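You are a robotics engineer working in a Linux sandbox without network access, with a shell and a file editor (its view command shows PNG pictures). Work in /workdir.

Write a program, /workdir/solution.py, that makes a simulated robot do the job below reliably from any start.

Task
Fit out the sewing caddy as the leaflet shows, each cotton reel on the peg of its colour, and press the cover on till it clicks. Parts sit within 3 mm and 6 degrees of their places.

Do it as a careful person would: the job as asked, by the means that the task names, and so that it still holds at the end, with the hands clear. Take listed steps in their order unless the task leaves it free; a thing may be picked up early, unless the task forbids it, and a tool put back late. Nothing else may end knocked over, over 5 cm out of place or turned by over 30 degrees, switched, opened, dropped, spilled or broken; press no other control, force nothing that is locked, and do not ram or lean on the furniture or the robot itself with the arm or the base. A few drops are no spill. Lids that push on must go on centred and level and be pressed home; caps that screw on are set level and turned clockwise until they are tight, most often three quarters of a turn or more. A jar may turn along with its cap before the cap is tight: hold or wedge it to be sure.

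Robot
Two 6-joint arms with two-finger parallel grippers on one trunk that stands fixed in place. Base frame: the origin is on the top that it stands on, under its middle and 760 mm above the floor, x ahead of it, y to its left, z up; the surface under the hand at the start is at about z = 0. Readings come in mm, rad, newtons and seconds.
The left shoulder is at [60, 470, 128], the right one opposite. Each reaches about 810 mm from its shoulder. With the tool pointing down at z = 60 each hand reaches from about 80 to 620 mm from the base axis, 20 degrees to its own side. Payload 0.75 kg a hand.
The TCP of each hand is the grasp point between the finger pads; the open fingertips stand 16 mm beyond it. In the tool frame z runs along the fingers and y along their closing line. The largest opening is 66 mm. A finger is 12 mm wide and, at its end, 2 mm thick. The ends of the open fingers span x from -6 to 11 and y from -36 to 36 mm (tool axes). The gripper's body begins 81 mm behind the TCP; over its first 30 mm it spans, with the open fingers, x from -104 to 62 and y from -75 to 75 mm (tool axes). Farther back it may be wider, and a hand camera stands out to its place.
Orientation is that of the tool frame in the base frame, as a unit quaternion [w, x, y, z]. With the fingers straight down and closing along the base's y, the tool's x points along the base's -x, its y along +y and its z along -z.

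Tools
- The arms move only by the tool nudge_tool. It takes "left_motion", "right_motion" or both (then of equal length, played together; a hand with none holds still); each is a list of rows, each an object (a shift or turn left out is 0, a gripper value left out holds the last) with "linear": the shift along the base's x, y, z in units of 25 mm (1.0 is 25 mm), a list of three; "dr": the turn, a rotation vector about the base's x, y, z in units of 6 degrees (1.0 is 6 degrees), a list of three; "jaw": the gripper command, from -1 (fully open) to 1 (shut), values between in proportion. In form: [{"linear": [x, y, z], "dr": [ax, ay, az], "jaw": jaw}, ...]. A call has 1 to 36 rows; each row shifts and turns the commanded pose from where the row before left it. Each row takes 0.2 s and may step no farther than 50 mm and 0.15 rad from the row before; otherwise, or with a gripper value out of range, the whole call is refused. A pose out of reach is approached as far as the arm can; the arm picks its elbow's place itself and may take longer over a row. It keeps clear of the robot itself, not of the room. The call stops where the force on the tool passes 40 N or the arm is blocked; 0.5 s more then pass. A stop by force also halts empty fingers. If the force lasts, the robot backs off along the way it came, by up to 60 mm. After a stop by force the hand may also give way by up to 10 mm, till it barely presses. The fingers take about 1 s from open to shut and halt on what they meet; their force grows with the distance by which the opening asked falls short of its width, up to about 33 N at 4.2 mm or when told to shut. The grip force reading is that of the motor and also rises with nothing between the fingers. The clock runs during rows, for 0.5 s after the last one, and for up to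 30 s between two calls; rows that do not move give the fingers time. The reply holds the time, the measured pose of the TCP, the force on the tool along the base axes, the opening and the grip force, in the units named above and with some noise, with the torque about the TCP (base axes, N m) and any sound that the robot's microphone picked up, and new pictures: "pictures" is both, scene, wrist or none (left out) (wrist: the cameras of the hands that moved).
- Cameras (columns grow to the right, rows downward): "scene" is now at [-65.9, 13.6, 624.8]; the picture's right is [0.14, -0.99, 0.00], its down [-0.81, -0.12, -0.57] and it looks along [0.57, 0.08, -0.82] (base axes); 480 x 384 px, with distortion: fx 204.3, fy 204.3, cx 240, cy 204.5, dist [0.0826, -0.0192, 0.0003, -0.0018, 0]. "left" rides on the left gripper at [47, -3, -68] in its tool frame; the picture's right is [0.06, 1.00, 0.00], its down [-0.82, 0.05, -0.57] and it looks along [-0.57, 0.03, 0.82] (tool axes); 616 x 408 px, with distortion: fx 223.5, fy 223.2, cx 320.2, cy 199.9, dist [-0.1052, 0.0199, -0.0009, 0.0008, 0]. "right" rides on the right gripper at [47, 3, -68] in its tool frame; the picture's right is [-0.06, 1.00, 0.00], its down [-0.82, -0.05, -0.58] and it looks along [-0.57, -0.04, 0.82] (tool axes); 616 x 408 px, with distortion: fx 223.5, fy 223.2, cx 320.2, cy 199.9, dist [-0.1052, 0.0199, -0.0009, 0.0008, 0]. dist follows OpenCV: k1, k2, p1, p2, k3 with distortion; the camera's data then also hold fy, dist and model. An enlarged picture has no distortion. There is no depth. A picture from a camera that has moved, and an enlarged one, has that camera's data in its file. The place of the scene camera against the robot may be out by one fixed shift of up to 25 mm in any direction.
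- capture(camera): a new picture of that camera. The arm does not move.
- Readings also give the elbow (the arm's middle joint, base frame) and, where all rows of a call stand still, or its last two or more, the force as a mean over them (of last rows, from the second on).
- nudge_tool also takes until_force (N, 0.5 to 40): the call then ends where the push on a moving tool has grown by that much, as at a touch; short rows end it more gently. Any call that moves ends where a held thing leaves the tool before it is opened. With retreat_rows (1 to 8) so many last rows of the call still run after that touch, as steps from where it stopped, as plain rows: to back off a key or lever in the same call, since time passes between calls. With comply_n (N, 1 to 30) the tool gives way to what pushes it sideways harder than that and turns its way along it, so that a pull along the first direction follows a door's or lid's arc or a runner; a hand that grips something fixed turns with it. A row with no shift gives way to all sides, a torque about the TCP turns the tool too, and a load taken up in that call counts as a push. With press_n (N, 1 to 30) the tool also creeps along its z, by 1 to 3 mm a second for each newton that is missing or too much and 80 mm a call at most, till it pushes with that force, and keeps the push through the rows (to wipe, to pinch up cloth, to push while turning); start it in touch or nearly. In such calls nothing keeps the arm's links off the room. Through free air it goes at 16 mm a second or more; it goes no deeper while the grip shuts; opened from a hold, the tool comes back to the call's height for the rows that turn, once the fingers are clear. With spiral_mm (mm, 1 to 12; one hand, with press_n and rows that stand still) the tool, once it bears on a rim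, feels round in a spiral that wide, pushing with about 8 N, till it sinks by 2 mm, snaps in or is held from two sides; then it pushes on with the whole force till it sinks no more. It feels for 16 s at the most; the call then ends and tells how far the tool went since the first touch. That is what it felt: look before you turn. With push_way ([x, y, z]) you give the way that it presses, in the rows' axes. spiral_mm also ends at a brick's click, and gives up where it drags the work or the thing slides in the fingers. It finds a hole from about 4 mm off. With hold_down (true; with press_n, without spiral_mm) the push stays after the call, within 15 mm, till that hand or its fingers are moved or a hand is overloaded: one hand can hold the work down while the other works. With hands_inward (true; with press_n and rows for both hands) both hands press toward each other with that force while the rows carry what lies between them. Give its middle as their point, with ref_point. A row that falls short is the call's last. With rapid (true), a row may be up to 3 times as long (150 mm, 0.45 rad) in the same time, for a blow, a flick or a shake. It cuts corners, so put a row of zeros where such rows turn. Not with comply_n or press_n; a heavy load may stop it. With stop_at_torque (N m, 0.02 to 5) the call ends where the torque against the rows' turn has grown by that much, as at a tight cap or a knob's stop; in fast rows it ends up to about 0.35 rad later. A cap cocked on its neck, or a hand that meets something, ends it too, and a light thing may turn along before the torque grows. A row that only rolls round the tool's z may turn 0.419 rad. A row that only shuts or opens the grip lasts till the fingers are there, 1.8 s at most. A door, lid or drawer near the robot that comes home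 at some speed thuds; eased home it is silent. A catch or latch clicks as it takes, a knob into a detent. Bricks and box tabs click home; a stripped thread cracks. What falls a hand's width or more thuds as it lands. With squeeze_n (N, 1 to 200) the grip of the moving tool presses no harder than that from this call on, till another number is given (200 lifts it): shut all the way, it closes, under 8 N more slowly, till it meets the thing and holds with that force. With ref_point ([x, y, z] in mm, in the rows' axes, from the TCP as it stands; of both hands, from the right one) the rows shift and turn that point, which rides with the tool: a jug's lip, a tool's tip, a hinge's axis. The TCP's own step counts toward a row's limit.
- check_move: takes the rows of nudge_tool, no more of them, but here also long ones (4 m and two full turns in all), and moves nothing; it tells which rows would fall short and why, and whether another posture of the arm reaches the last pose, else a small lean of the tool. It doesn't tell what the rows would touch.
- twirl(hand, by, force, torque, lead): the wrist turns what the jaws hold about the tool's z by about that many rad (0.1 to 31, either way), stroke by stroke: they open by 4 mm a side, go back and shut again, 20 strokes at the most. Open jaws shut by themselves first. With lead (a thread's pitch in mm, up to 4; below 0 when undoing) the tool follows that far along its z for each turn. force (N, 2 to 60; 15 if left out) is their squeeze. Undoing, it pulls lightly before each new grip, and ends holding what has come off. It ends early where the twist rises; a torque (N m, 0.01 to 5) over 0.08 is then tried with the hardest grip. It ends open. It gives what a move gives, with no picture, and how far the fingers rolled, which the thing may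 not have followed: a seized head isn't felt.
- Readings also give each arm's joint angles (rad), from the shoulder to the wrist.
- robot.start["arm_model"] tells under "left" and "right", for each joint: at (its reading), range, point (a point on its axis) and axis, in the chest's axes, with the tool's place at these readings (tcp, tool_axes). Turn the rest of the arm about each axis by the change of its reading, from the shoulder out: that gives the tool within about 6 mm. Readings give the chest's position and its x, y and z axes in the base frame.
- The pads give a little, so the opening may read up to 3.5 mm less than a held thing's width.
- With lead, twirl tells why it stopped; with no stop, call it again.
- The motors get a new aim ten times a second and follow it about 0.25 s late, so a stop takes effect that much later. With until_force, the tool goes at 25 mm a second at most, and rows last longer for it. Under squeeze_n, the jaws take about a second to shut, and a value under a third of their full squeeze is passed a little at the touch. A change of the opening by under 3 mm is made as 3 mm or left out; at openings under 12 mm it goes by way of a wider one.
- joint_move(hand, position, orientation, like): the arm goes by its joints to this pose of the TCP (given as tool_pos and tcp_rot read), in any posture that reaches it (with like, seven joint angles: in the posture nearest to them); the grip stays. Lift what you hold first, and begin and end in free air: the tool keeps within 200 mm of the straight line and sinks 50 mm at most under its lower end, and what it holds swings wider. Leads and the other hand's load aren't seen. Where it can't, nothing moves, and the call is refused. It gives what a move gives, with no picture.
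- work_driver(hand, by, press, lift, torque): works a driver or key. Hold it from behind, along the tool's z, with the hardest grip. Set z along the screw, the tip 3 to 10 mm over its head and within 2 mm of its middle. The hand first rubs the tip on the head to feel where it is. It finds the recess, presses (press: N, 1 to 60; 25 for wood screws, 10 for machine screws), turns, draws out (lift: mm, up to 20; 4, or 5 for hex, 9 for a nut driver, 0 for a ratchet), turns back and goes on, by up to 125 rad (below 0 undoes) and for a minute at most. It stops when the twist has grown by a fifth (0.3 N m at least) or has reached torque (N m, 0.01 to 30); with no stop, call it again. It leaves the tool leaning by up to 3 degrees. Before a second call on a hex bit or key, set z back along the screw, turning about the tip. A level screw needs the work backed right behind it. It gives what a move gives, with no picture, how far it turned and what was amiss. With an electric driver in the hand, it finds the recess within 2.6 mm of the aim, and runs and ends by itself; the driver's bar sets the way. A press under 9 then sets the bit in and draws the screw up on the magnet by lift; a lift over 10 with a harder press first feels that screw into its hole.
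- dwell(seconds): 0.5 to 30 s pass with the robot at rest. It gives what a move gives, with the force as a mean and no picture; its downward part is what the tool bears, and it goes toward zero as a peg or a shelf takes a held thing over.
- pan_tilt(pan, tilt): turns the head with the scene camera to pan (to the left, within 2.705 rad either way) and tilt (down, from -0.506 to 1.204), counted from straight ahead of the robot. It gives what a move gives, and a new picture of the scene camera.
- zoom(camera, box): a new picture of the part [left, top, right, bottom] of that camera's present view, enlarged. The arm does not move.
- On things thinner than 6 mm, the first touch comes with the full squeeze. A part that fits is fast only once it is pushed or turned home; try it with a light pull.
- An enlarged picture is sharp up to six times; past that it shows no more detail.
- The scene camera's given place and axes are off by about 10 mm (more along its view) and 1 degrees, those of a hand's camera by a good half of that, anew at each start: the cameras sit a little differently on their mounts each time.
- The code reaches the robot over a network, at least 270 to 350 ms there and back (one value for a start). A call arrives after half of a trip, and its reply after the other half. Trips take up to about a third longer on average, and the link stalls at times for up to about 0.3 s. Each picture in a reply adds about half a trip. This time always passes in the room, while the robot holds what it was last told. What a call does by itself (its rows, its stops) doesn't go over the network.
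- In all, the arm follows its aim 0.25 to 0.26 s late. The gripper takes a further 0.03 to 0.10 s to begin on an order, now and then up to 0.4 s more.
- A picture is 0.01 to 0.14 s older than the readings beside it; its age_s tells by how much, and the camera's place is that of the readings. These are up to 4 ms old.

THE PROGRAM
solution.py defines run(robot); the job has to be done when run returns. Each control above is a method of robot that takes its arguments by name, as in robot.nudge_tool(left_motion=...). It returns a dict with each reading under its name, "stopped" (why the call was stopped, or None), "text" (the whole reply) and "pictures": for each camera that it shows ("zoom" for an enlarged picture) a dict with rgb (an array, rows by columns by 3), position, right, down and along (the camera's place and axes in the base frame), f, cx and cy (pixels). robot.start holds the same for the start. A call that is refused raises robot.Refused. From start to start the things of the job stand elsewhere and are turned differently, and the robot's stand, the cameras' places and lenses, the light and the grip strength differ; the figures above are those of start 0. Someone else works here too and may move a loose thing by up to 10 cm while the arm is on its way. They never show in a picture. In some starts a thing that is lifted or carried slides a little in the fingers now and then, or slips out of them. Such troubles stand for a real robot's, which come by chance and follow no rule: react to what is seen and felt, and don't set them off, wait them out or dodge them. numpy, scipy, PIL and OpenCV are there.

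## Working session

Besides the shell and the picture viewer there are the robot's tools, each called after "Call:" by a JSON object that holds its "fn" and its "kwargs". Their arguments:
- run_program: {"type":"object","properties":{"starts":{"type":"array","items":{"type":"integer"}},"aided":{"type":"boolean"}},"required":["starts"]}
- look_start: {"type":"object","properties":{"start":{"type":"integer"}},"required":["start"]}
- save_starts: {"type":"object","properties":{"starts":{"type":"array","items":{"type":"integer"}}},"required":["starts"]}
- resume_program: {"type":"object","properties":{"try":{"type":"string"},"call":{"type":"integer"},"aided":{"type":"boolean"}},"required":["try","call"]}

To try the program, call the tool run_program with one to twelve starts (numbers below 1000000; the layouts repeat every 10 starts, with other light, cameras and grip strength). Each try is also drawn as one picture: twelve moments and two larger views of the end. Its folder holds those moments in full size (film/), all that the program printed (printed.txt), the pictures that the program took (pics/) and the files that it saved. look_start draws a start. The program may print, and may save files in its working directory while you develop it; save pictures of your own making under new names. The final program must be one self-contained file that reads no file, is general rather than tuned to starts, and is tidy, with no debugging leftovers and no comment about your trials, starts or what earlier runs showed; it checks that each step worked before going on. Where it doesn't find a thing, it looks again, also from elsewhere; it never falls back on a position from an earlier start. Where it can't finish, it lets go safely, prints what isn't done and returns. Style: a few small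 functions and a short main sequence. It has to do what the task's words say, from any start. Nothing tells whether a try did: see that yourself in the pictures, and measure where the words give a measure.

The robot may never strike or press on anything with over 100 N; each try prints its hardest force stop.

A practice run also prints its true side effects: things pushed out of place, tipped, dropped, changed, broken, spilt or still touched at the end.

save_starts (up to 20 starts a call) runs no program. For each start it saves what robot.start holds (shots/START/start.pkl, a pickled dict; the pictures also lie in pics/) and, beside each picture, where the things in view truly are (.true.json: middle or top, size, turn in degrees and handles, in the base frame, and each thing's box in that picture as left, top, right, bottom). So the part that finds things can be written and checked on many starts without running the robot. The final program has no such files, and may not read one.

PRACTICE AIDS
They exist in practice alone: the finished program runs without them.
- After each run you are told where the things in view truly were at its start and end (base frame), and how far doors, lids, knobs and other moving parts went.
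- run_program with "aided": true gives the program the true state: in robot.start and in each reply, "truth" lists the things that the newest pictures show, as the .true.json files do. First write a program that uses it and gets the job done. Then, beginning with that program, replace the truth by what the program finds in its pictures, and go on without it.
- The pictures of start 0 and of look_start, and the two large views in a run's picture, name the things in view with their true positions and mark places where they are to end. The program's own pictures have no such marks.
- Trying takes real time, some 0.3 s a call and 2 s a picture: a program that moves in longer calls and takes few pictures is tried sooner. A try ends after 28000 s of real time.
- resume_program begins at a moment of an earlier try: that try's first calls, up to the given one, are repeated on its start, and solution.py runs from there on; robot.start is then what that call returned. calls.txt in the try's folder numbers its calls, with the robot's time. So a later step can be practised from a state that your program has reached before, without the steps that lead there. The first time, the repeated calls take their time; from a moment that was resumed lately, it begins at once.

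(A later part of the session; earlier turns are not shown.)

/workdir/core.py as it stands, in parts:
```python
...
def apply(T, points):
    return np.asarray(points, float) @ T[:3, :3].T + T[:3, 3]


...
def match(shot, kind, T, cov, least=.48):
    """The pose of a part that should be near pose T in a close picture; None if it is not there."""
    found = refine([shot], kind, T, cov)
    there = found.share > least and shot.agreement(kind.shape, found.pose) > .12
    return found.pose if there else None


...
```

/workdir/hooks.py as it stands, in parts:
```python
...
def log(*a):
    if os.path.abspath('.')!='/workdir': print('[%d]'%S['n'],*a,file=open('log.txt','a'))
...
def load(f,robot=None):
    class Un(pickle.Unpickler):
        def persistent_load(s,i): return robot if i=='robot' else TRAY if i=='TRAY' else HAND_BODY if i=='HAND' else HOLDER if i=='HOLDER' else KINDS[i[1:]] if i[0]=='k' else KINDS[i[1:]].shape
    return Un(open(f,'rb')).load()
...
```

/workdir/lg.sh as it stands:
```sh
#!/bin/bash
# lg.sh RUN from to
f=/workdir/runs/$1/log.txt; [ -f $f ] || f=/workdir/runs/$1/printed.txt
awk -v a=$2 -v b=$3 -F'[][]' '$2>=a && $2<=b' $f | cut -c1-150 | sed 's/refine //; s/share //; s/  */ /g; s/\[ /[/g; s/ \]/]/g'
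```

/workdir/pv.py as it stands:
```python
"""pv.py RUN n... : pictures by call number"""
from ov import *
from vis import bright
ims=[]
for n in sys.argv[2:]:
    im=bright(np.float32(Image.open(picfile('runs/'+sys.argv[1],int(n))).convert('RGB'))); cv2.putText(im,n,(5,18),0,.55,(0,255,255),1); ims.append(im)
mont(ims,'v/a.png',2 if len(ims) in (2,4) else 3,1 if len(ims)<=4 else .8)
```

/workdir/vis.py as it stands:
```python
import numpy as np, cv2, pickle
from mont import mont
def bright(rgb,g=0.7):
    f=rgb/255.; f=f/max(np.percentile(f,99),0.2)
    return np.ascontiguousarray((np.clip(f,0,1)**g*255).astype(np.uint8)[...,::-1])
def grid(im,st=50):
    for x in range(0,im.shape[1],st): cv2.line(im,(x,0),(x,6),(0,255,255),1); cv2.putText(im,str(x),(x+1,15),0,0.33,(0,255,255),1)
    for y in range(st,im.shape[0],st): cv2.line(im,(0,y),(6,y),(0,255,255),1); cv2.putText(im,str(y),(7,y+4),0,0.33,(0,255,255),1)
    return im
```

View /workdir/v/a.png

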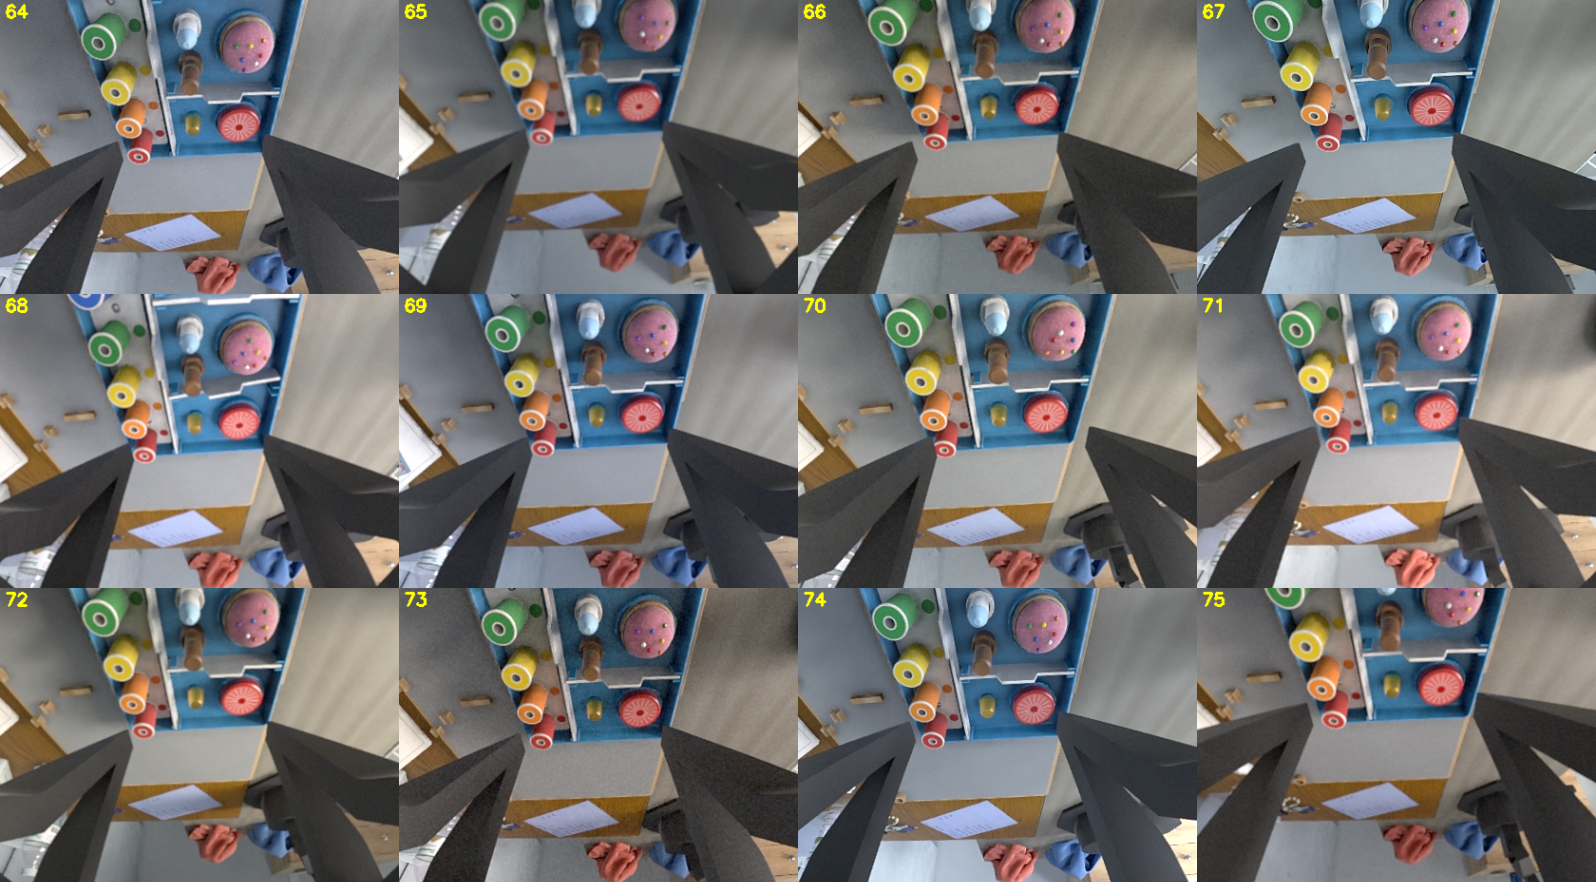

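```bash
cd /workdir; ./lg.sh 037_start68 262 402; echo; ./lg.sh 037_start67 323 382
```

```text
[262] purple reel [1.7 0.3 -0.7 0.2 -0. -0.] 0.85 n 166 at [65.9 -99.8 40.3] axis [-0. -0.2] agree 0.95 confirm<fit_part
[262] == step 7 short divider t=413
[262] plan l0.3 -90/30>-0/30 at [229. 75.3 26.6] tilt 6
[264] short divider [-1.5 -0.2 -1.3 -0.1 -0.2 0.1] 0.77 n 95 at [227.3 75.1 25.4] axis [-0.3 0.2] agree 1.00 sight<approach
[265] plan l0.3 -90/25>-0/25 at [227.3 75.1 25.4] tilt 6
[267] short divider [-0.1 0.4 0.1 0.2 5.8 -0.] 0.84 n 93 at [227.2 75.5 25.5] axis [-0.5 -0.] agree 0.99 confirm<pick
[270] settled in 2 [0.7 -0.4 0.9] yaw 0.3 
[271] grip 0.0 -> 2.1 F20 moved [-1.4 -0.2 0.1]
[276] short divider [-0.9 -0.1 -0.6 0.4 0.5 0.4] 0.90 n 115 at [-30. 43.6 98.7] axis [0.9 -0.4] agree 0.87 in_hand<look_at_seat
[280] short divider [0.3 -0. -0.2 -0.2 -0.1 0.] 0.91 n 112 at [-27.9 42.8 57.4] axis [-0. 0.4] agree 0.78 in_hand<look_at_seat
[282] settled in 2 [-0.3 -0.3 1.2] yaw -0.1 
[283] entered [-1. 0.9 11.9] F [-0.8 -0.2 -2.5]
[285] lowered in 3 left 0.2
[288] short divider [-0.3 0.1 0.1 0.3 0.7 0.2] 0.92 n 103 at [-27.9 41.8 30.5] axis [0.4 0.1] agree 0.00 in_hand<look_at_seat
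[289] grip 8.0 -> 8.1 F0 moved [-0.8 -0.3 0.2]
[291] short divider [1.6 -0.4 1.3 0.1 0.7 0.] 0.96 n 54 at [-28.2 42.1 31.8] axis [0.7 -0.1] agree 0.97 confirm<fit_part
[291] == step 8 short divider t=456
[291] plan r1.0 90/30>-0/30 at [228.8 -74.6 26.5] tilt 6
[294] short divider [0.3 -0.1 0.3 0.1 0. -0.] 0.85 n 116 at [228.8 -74.7 27.1] axis [-0.2 -0.1] agree 1.00 sight<approach
[295] plan r0.5 90/30>-0/30 at [228.8 -74.7 27.1] tilt 6
[297] short divider [-0.3 0. 0.5 -0. 5.9 0.] 0.74 n 98 at [228.5 -74.7 27.5] axis [-0.2 -0.1] agree 1.00 confirm<pick
[300] settled in 2 [-0.1 0.5 1.4] yaw 0.1 
[301] grip 0.0 -> 2.1 F20 moved [-0.8 -1.1 -0.5]
[306] short divider [-2. 0.1 0.5 -0.8 2.4 -0.6] 0.66 n 84 at [-33.8 -42.6 103.7] axis [2.5 0.6] agree 0.00 in_hand<look_at_seat
[310] short divider [1. 0. -0.7 0. -3.4 0.3] 0.73 n 95 at [-28.6 -41. 57.5] axis [-3.3 -0.2] agree 0.00 in_hand<look_at_seat
[313] settled in 3 [0.5 -0.1 -0.6] yaw -0.2 
[314] entered [-1. -1.3 12.] F [-0.3 -3.2 -1.2]
[316] lowered in 3 left 4.8
[319] short divider [1.3 -0.1 -0.6 -0.1 -2.5 0.3] 0.89 n 101 at [-29.2 -41.4 34.4] axis [-3. -0.3] agree 0.00 in_hand<look_at_seat
[324] short divider [0.4 -0. -4.2 0.4 3.2 -0.4] 0.91 n 125 at [-28.6 -40.5 55.8] axis [3.2 -0.9] agree 0.86 in_hand<look_at_seat
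[325] settled in 1 [0. 0.5 0.9] yaw 0.2 
[326] entered [-0.6 -1.6 13.2] F [0.3 -2.4 -3.]
[328] lowered in 3 left -0.2
[331] short divider [-0.3 0. 0. -0. 0.3 0.] 0.97 n 104 at [-30. -41.9 30.2] axis [0.1 -0.4] agree 0.00 in_hand<look_at_seat
[332] grip 8.0 -> 8.1 F0 moved [0. 0.3 0.1]
[334] short divider [-0.5 0.9 0. -0.2 0.2 -0.] 0.94 n 61 at [-30.3 -41.6 30.5] axis [0.2 0.2] agree 0.99 confirm<fit_part
[334] == step 9 long divider t=523
[334] plan l4.9 -90/35>-90/35 at [198.8 0.4 26.6] tilt 0
[337] long divider [-0.2 1.3 -0.1 -0. 0.3 0.1] 0.99 n 102 at [198.4 1.6 26.7] axis [-0.1 0.] agree 1.00 sight<approach
[338] plan l4.5 -90/35>-90/35 at [198.4 1.6 26.7] tilt 0
[340] long divider [-0.2 1. 1.2 0.4 -0.4 0.] 0.96 n 88 at [198.2 2.6 27.9] axis [-0.4 -0.4] agree 1.00 confirm<pick
[341] settled in 0 [0.4 -0.5 0.6] yaw -0.2 
[342] grip 0.0 -> 2.1 F20 moved [-0.3 0.2 0.]
[347] long divider [-0.2 -2.7 -7. 0.5 -0.3 0.4] 0.82 n 317 at [28.3 -4.2 96.3] axis [-0. -0.3] agree 0.98 in_hand<look_at_seat
[351] long divider [0. 0.2 0.2 0.1 -0.2 0.] 0.82 n 303 at [30.3 0.9 58.3] axis [-0.2 0.1] agree 0.99 in_hand<look_at_seat
[354] settled in 3 [0.2 0.1 -0.3] yaw 0.3 
[355] entered [-0.3 -1.7 18.5] F [-0.4 0.3 0.9]
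[356] lowered in 2 left 16.2
[359] long divider [-0.3 2.2 0.3 6.8 -0.4 -1.6] 0.56 n 171 at [33.3 0.4 46.9] axis [-1. -5.8] agree 0.96 in_hand<look_at_seat
[364] long divider [0.3 0. -0.9 1.8 0.5 1.4] 0.75 n 238 at [32.5 -0.9 56.6] axis [0.5 -1.8] agree 0.99 in_hand<look_at_seat
[369] settled in 5 [0.4 -0.6 1.1] yaw 0.3 
[370] entered [0.8 -0.3 17.8] F [-2.8 0.8 1.4]
[371] lowered in 2 left 15.1
[374] long divider [0.2 1.9 -0.5 7.3 -1.5 -2.1] 0.72 n 217 at [34.7 1.7 44.5] axis [-2.4 -6.7] agree 0.97 in_hand<look_at_seat
[379] long divider [-0.2 -1.2 0.2 -2.2 1.4 0.3] 0.64 n 214 at [31. -1. 56.9] axis [1.7 2.1] agree 0.99 in_hand<look_at_seat
[382] settled in 3 [0.1 0.1 -0.6] yaw -0.1 
[383] entered [1.7 -0.5 21.8] F [-0.3 1.1 4.9]
[383] lowered in 1 left 21.8
[388] long divider [-0. 0.8 0.2 0.7 0.3 1.9] 0.72 n 196 at [31.1 1.8 56.9] axis [0.4 -0.8] agree 1.00 in_hand<look_at_seat
[391] settled in 3 [0.5 0.2 -0.5] yaw 0.2 
[392] entered [-1.9 2.2 12.3] F [-0.3 0.9 0.1]
[394] lowered in 3 left 0.4
[397] long divider [0.1 0.4 -0.1 0.7 -0.3 0.1] 0.83 n 211 at [30.6 0.8 30.3] axis [-0. -0.2] agree 0.91 in_hand<look_at_seat
[398] grip 8.0 -> 7.8 F0 moved [-0.8 -0.3 0.4]
[400] long divider [-0.2 0.5 -0.3 -0.4 -0. 0.1] 0.98 n 80 at [30.4 0.5 30.2] axis [-0. 0.4] agree 0.98 confirm<fit_part
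[400] == step 10 needle wheel t=618
[400] plan l0.0 -30/10>-45/10 at [-46.8 313.4 17.5] tilt 0
[402] needle wheel [-0.2 0.1 0.6 0.1 -0.1 -0.] 0.94 n 234 at [-47.2 313.1 18.1] axis [-0. -0.1] agree 0.91 sight<approach

[323] short divider [0.9 -0.1 -1.3 0.1 -0.2 -0.5] 0.82 n 89 at [-28.9 -42.6 29.2] axis [-0.2 -0.1] agree 0.71 confirm<fit_part
[323] == step 9 long divider t=537
[323] plan l2.7 -90/30>-90/30 at [198.8 0.2 26.8] tilt 0
[326] long divider [-0.3 2.4 2.2 0.5 -0.2 0.] 0.98 n 99 at [198.6 2.7 29.] axis [-0.6 -0.5] agree 1.00 sight<approach
[327] plan l2.3 -90/29>-90/30 at [198.6 2.7 29.] tilt 1
[329] long divider [-0.5 1. 1. 0.2 0. 0.1] 0.76 n 69 at [198.1 3.6 30.1] axis [-0.5 -0.7] agree 1.00 confirm<pick
[331] settled in 1 [0.3 0.1 0.] yaw -0.2 
[332] grip 0.0 -> 1.9 F21 moved [0.2 0.1 -0.]
[337] long divider [-0.2 -3.4 -3.9 -0.6 0.2 0.1] 0.86 n 319 at [29.9 -3.8 98.2] axis [0.1 0.7] agree 0.98 in_hand<look_at_seat
[341] long divider [0.1 0.3 0.4 -0. -0.1 -0.] 0.87 n 311 at [31.8 -0.4 60.1] axis [-0.3 0.1] agree 0.99 in_hand<look_at_seat
[343] settled in 2 [-0.2 -0.5 0.7] yaw -0.2 
[344] entered [0.6 -0.7 19.] F [0. -1. 2.3]
[345] lowered in 2 left 16.3
[348] long divider [-2.4 1.2 3. 9.2 -0.4 0.6] 0.62 n 174 at [30.5 -2. 49.8] axis [-1.1 -8.3] agree 0.97 in_hand<look_at_seat
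[353] long divider [-0.7 -0.3 1.3 -1.7 -0.4 -0.6] 0.74 n 192 at [31.4 -1.6 60.] axis [-0.5 1.9] agree 0.99 in_hand<look_at_seat
[361] settled in 8 [0.9 0.9 -0.4] yaw 0.1 
[362] entered [0.4 2.1 15.8] F [0. -1.5 2.8]
[363] lowered in 2 left 15.5
[366] long divider [-0.2 1.3 -0.6 5.4 0.9 0.6] 0.64 n 165 at [32.1 1.1 45.] axis [1.2 -4.5] agree 0.96 in_hand<look_at_seat
[371] long divider [0.3 0.4 0.3 0. -1.1 -0.3] 0.69 n 174 at [33.2 1.3 55.4] axis [-0.7 -0.2] agree 0.99 in_hand<look_at_seat
[372] settled in 1 [0. 0.2 1.5] yaw 0.1 
[373] entered [-0.9 0.9 13.4] F [0.4 -1.7 -0.4]
[375] lowered in 3 left 4.0
[378] long divider [2.9 0. -4. 0.6 0.5 1.5] 0.83 n 275 at [33.9 -0.5 30.5] axis [0.5 0.1] agree 0.89 in_hand<look_at_seat
[379] grip 8.0 -> 8.4 F0 moved [-1.8 0.7 -0.4]
[381] long divider [2.7 -0.6 0.3 -0.1 -0.1 1.4] 0.99 n 83 at [33.3 -0.6 30.8] axis [-0.1 0.1] agree 0.97 confirm<fit_part
[381] == step 10 needle wheel t=622
[381] plan l0.0 -75/10>-45/10 at [-154.2 167.5 7.6] tilt 0
```

```bash
cd /workdir; export OMP_NUM_THREADS=1 OPENBLAS_NUM_THREADS=1; ./lg.sh 037_start68 400 460; grep -E "^ *(2[89][0-9]|3[0-9][0-9]|4[0-2][0-9]) " runs/037_start68/calls.txt | grep -E "capture|zoom" | awk '{print $1,$4,$5,$6}' | tr '\n' ';' | cut -c1-1800
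```

```text
[400] long divider [-0.2 0.5 -0.3 -0.4 -0. 0.1] 0.98 n 80 at [30.4 0.5 30.2] axis [-0. 0.4] agree 0.98 confirm<fit_part
[400] == step 10 needle wheel t=618
[400] plan l0.0 -30/10>-45/10 at [-46.8 313.4 17.5] tilt 0
[402] needle wheel [-0.2 0.1 0.6 0.1 -0.1 -0.] 0.94 n 234 at [-47.2 313.1 18.1] axis [-0. -0.1] agree 0.91 sight<approach
[403] plan l-0.4 -30/10>-45/10 at [-47.2 313.1 18.1] tilt 0
[405] needle wheel [-0.3 -0.2 0.1 0.1 0. 0.] 0.97 n 240 at [-47.5 312.8 18.2] axis [-0. -0.2] agree 0.88 confirm<pick
[407] settled in 1 [-0.5 -0.8 -0.5] yaw 0.0 
[408] grip 0.0 -> 44.1 F20 moved [0.3 1. 0.3]
[412] needle wheel [-0. -0.1 0. -0.2 -0.1 0.3] 0.89 n 423 at [-50.8 87.3 93.6] axis [0.1 0.1] agree 0.83 in_hand<look_at_seat
[415] needle wheel [0. -0. -0. 0. -0.1 -0.] 0.86 n 412 at [-49.3 84.7 38.4] axis [-0. 0.1] agree 0.73 in_hand<look_at_seat
[417] settled in 2 [0.2 0.6 -0.2] yaw -0.3 
[418] entered [0.5 0.3 1.2] F [0.7 -1.4 1.5]
[419] lowered in 2 left 0.8
[421] needle wheel [-0. 0.1 0.1 0.3 0.2 -0.1] 0.86 n 411 at [-48.8 84.5 28.1] axis [0.1 0.1] agree 0.71 in_hand<look_at_seat
[422] grip 51.0 -> 51.3 F0 moved [0.8 -2.6 -0.3]
[424] needle wheel [1.2 -0.7 1. 0.1 -0. 0.] 0.86 n 216 at [-48.8 84.3 28.2] axis [-0. -0.1] agree 0.81 confirm<fit_part
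[424] == step 11 pin cushion t=655
[424] plan l-0.3 -45/15>-135/15 at [69.8 254. 24.1] tilt 0
[426] pin cushion [-0.6 0.6 0.5 -0.6 -0.8 -0.] 0.77 n 105 at [68.4 252.8 24.9] axis [-0.8 0.6] agree 0.81 sight<approach
[427] plan l-0.3 -45/16>-135/15 at [68.4 252.8 24.9] tilt 1
[429] pin cushion [-0.3 0.2 0.5 -0.8 -0.7 -0.] 0.84 n 122 at [68.1 253.1 25.3] axis [-1.5 1.4] agree 0.82 confirm<pick
[430] settled in 0 [-0.8 -0.6 -0.3] yaw 0.1 
[431] grip 0.0 -> 44.1 F20 moved [-0. -0.5 0.1]
[435] pin cushion [-0.9 -0.7 -0.6 1.5 -1.8 -0.] 0.66 n 187 at [-51.4 -0.7 100.6] axis [-1.7 -1.4] agree 0.81 in_hand<look_at_seat
[438] pin cushion [0.1 0. 0.1 0.3 -0.1 -0.1] 0.62 n 180 at [-48.8 -1.2 46.] axis [-0.1 0.] agree 0.75 in_hand<look_at_seat
[440] settled in 2 [0.6 -0.4 -0.1] yaw 0.1 
[441] entered [-0.5 -0.1 0.9] F [-1.6 1.7 -0.8]
[442] lowered in 2 left 0.4
[444] pin cushion [0.4 0.5 0.3 -1.1 0.8 -0.4] 0.74 n 175 at [-48.8 -0.4 35.9] axis [1. 1.3] agree 0.71 in_hand<look_at_seat
[445] grip 51.0 -> 51.3 F0 moved [-0.2 -1. -0.]
[447] pin cushion [1.3 -0.3 1.6 -1.7 2.7 0.] 0.77 n 95 at [-48.7 -0.3 36.4] axis [2.7 1.7] agree 0.75 confirm<fit_part
[447] == step 12 tape measure t=692
[447] plan l0.1 -135/15>-60/15 at [-65.9 177.7 16.] tilt 0
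[449] tape measure [-0. -0.1 -0.1 0.1 0. -0.] 0.88 n 176 at [-66.8 176.7 18.9] axis [0.3 0.6] agree 0.60 sight<approach
[450] plan l0.1 -135/16>-60/15 at [-66.8 176.7 18.9] tilt 1
[452] tape measure [-0.1 0.1 -0.4 0.2 0.1 -0.] 0.92 n 184 at [-66.9 176.8 18.5] axis [0.4 0.4] agree 0.70 confirm<pick
[453] settled in 0 [-0.1 0.1 -0.5] yaw -0.1 
[454] grip 0.0 -> 44.7 F20 moved [-0. -0.2 0.2]
[458] tape measure [0.1 -0.4 -0.9 0.7 -0. -0.1] 0.88 n 338 at [-47.7 -86. 93.4] axis [-0.1 -0.6] agree 0.84 in_hand<look_at_seat
280 zoom  ;286 capture  ;287 zoom  ;288 zoom  ;291 zoom  ;294 zoom  ;297 zoom  ;304 capture  ;305 zoom  ;306 zoom  ;308 capture  ;309 zoom  ;310 zoom  ;317 capture  ;318 zoom  ;319 zoom  ;322 capture  ;323 zoom  ;324 zoom  ;329 capture  ;330 zoom  ;331 zoom  ;334 zoom  ;337 zoom  ;340 zoom  ;345 capture  ;346 zoom  ;347 zoom  ;349 capture  ;350 zoom  ;351 zoom  ;357 capture  ;358 zoom  ;359 zoom  ;362 capture  ;363 zoom  ;364 zoom  ;372 capture  ;373 zoom  ;374 zoom  ;377 capture  ;378 zoom  ;379 zoom  ;386 capture  ;387 zoom  ;388 zoom  ;395 capture  ;396 zoom  ;397 zoom  ;400 zoom  ;402 zoom  ;405 zoom  ;411 capture  ;412 zoom  ;414 capture  ;415 zoom  ;420 capture  ;421 zoom  ;424 zoom  ;426 zoom  ;429 zoom  ;
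```

```bash
cd /workdir; export OMP_NUM_THREADS=1 OPENBLAS_NUM_THREADS=1; python pv.py 037_start68 291 397 414 420 424 437
```

```text
(no output)
```

View /workdir/v/a.png

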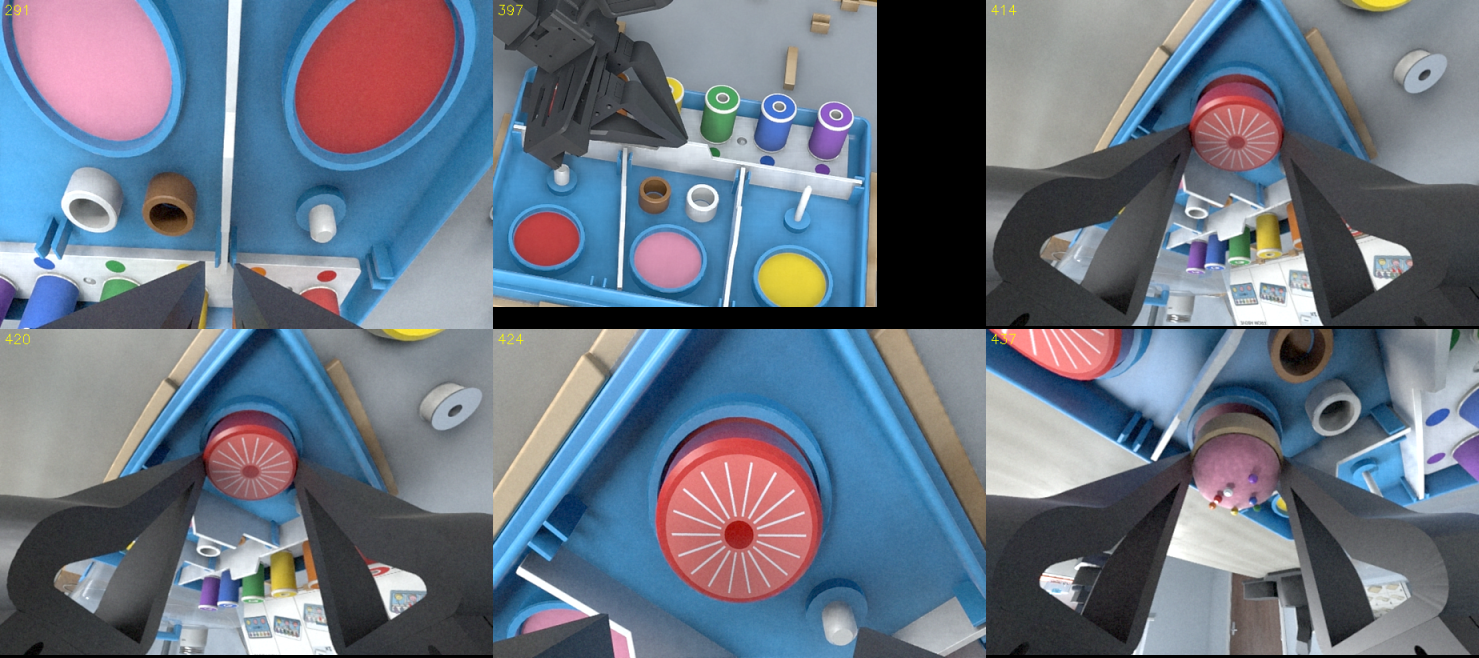

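```bash
cd /workdir; export OMP_NUM_THREADS=1 OPENBLAS_NUM_THREADS=1; python pv.py 037_start68 288 331 351 359 364 374 379 388 397
```

```text
(no output)
```

View /workdir/v/a.png

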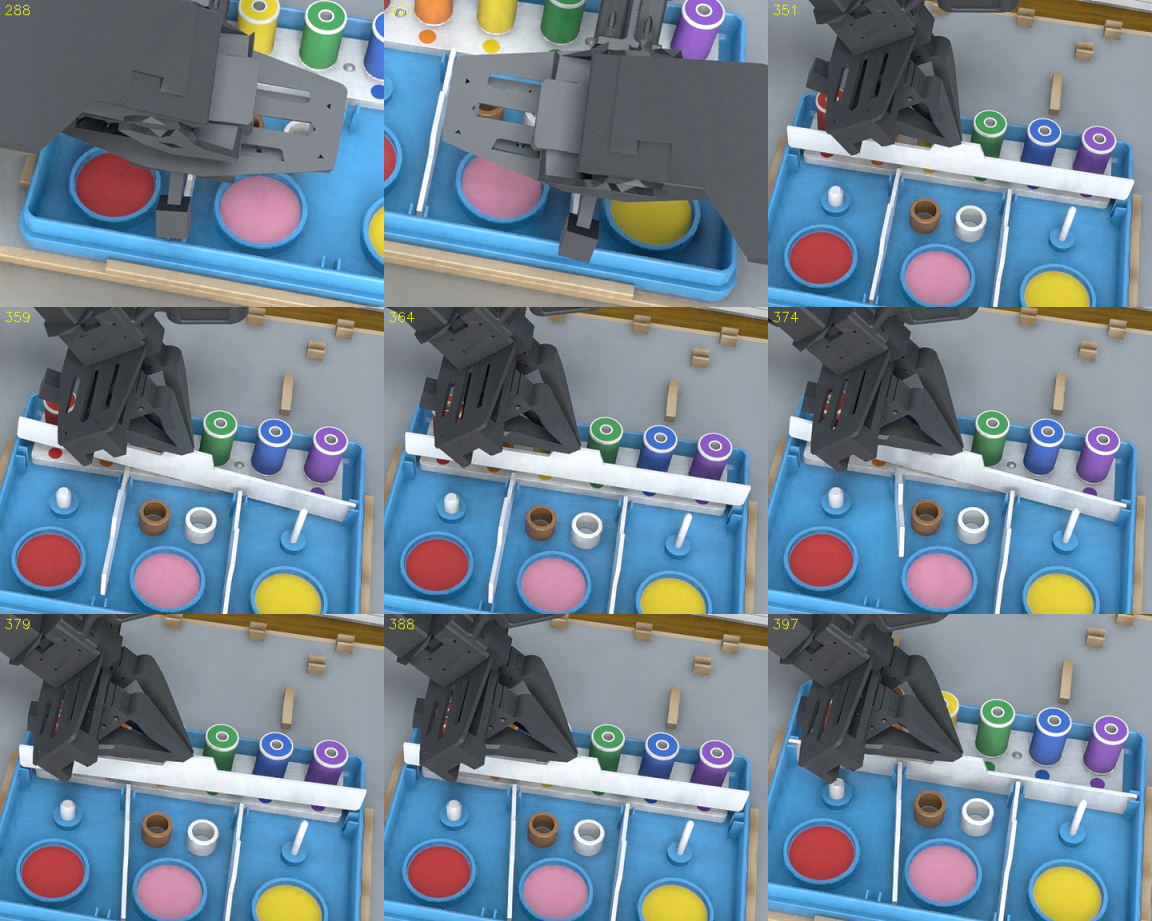

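```bash
cd /workdir; export OMP_NUM_THREADS=1 OPENBLAS_NUM_THREADS=1; ./lg.sh 037_start66 542 600 | cut -c1-170; cat > t61.py <<'E'
from ov import *
import re
D={}
for run in sorted(sum((glob.glob(f'runs/{p}*') for p in sys.argv[1:]),[])):
    L=open(run+'/log.txt').read().splitlines(); k=None; last=None
    for l in L:
        n=int(re.match(r'\[(\d+)',l)[1])
        if '== step' in l: k=int(l.split()[3])
        elif k is not None and not LEAFLET[k].kind.round:
            kind=LEAFLET[k].kind
            if 'in_hand' in l: last=n
            tag=None
            if 'confirm<fit_part' in l: tag,m='after',n
            elif ' grip ' in l and 'grip 0.0' not in l and last: tag,m='held',last; last=None
            if tag:
                f=glob.glob(run+'/o/%04d_*'%m)[0]; _,kd,_,_,T=load(f)
                if kd is not kind: continue
                seat=min((LEAFLET[k].seat@t for t in kind.turns),key=lambda s:np.linalg.norm(gap(s,T)[3:]))
                e=np.array([Y,-Y])*kind.half[1]; d=np.linalg.norm((apply(T,e)-apply(seat,e))[:,:2],axis=1).max()
                D.setdefault((k,tag),[]).append((round(d,1),run[-2:]))
for key in sorted(D): print(key,'mean %.1f'%np.mean([d for d,_ in D[key]]),[(float(a),b) for a,b in sorted(D[key])[-5:]])
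E
python t61.py 034 037
```

```text
[542] thimble [1.8 0.1 -0.8 -0.1 0.1 0.] 0.93 n 68 at [3.8 85.1 29.2] axis [0.1 0.1] agree 0.47 confirm<fit_part
[542] == step 16 bobbin t=868
[542] plan l2.5 -171/-46>-0/45 at [-118.2 248.9 9.9] tilt 91
[544] bobbin [0.5 0.1 -1.1 -0. 0.2 0.4] 0.87 n 143 at [-118.3 247.7 7.9] axis [56.8 7.6] agree 1.00 sight<approach
[545] plan l2.1 -172/-44>-0/45 at [-118.3 247.7 7.9] tilt 89
[547] bobbin [-0.7 0.4 0.3 0. -0.1 0.1] 0.85 n 143 at [-119. 248.1 8.3] axis [-56.8 -7.8] agree 1.00 confirm<pick
[549] settled in 1 [-0.1 -0.2 -0.8] yaw 0.0 
[550] grip 0.0 -> 19.4 F28 moved [0.2 -0.7 -0.]
[555] bobbin [-1.3 -0.2 0.1 0.2 -0.2 -0.1] 0.37 n 125 at [0.3 -84. 92.1] axis [0. -0.2] agree 1.00 in_hand<look_at_seat
[555] bobbin [-3.3 0.3 0.4 0.5 -5.4 0.9] 0.40 n 131 at [-1.7 -83.6 92.4] axis [-5.2 -0.5] agree 1.00 in_hand<look_at_seat
[555] RETRY the bobbin lies askew in the fingers
[560] grip 25.0 -> 25.5 F0 moved [-0. -0.2 0.1]
[569] bobbin [0.7 0.9 -0. 5.1 -2.6 0.] 0.17 n 25 at [2.7 -84.1 25.] axis [-2.6 -5.1] agree 0.18 confirm<inspect
[572] bobbin [-0.5 1.2 0.2 4. 0.3 0.] 0.17 n 25 at [1.5 -83.8 25.2] axis [0.3 -4.] agree 0.17 confirm<inspect
(0, 'after') mean 0.8 [(1.0, '73'), (1.1, '55'), (1.1, '68'), (1.2, '53'), (1.6, '72')]
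(0, 'held') mean 0.9 [(1.2, '69'), (1.3, '53'), (1.4, '73'), (1.5, '55'), (1.9, '72')]
(7, 'after') mean 1.0 [(1.4, '54'), (1.5, '60'), (1.6, '67'), (1.6, '68'), (1.7, '52')]
(7, 'held') mean 0.9 [(1.4, '58'), (1.5, '67'), (1.8, '64'), (2.1, '56'), (2.1, '68')]
(8, 'after') mean 0.9 [(1.1, '60'), (1.1, '67'), (1.1, '68'), (1.6, '59'), (1.9, '54')]
(8, 'held') mean 0.7 [(0.8, '74'), (0.9, '72'), (1.0, '64'), (1.1, '73'), (1.2, '61')]
(9, 'after') mean 1.0 [(1.2, '59'), (1.5, '69'), (1.5, '75'), (1.6, '66'), (5.9, '67')]
(9, 'held') mean 1.1 [(1.1, '69'), (1.2, '55'), (1.2, '59'), (1.8, '64'), (6.5, '67')]
(19, 'held') mean 0.9 [(1.1, '69'), (1.2, '54'), (1.2, '68'), (1.3, '67'), (1.8, '65')]
```

```bash
cd /workdir; export OMP_NUM_THREADS=1 OPENBLAS_NUM_THREADS=1; python ov.py 037_start66 0555 ; ./lg.sh 037_start66 600 640 | cut -c1-150
```

```text
0555_bobbin.pkl [0. 0. 0. 0. 0. 0.] 0.40 131
[603] survey missing [] found [('cover', 69, -258, 50, 0), ('bobbin', -118, 249, 10, 89), ('bobbin', -230, 191, 5, 0), ('bobbin', -7, 224, 15, 0)]
[603] == step 16 bobbin t=948
[603] plan l2.5 -173/-46>-0/45 at [-118. 249.3 10.] tilt 91
[605] bobbin [0.7 0.1 -1.4 -0. 0.2 0.7] 0.85 n 140 at [-118.3 248.1 7.7] axis [56.8 7.1] agree 1.00 sight<approach
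[606] plan l2.1 -173/-44>-0/45 at [-118.3 248.1 7.7] tilt 89
[608] bobbin [-0.9 0.4 0.3 0. -0.1 0.2] 0.88 n 147 at [-119.1 248.5 8.] axis [-56.8 -7.3] agree 1.00 confirm<pick
[610] settled in 1 [0.3 1.2 -0.8] yaw 0.0 
[611] grip 0.0 -> 19.4 F29 moved [-0.4 -0.2 -0.4]
[616] bobbin [-1.8 -0.2 -1.1 0.2 0.5 -0.2] 0.78 n 262 at [-0.4 -85.7 91.9] axis [0.6 0.1] agree 1.00 in_hand<look_at_seat
[619] bobbin [0. -0. -0. 0. -0. 0.1] 0.77 n 258 at [0.5 -85.4 69.5] axis [0.3 0.] agree 1.00 in_hand<look_at_seat
[622] settled in 3 [-0. 0. -0.1] yaw 0.2 
[623] entered [1.5 0.5 33.1] F [1.4 -0.3 0.1]
[627] lowered in 5 left -1.1
[629] bobbin [-0.2 -0. 0.1 -0. 0.2 0.] 0.86 n 18 at [2.5 -85.5 24.4] axis [0.1 0.3] agree 1.00 in_hand<look_at_seat
[630] grip 25.0 -> 25.5 F0 moved [0.5 -0.2 -0.5]
[632] bobbin [2.3 -0.3 -2. -0.3 1.9 -0.] 0.58 n 75 at [4.3 -85.3 23.] axis [1.9 0.3] agree 0.93 confirm<fit_part
[632] == step 17 bobbin t=1024
[632] plan l0.0 -90/20>-60/20 at [-230.4 190.7 5.4] tilt 0
[634] bobbin [0. 0.8 0.9 -0.2 0.1 0.] 0.72 n 113 at [-230. 189.5 5.5] axis [0.1 0.2] agree 1.00 sight<approach
[635] plan l-0.4 -90/20>-60/20 at [-230. 189.5 5.5] tilt 0
[637] bobbin [-0.6 0. 0.1 -0.3 0.2 -0.] 0.85 n 132 at [-230.6 189.6 5.6] axis [0.3 0.5] agree 1.00 confirm<pick
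[638] settled in 0 [-0.4 0.5 -0.3] yaw -0.3 
[639] grip 0.0 -> 19.0 F29 moved [0.1 0. 0.1]
```

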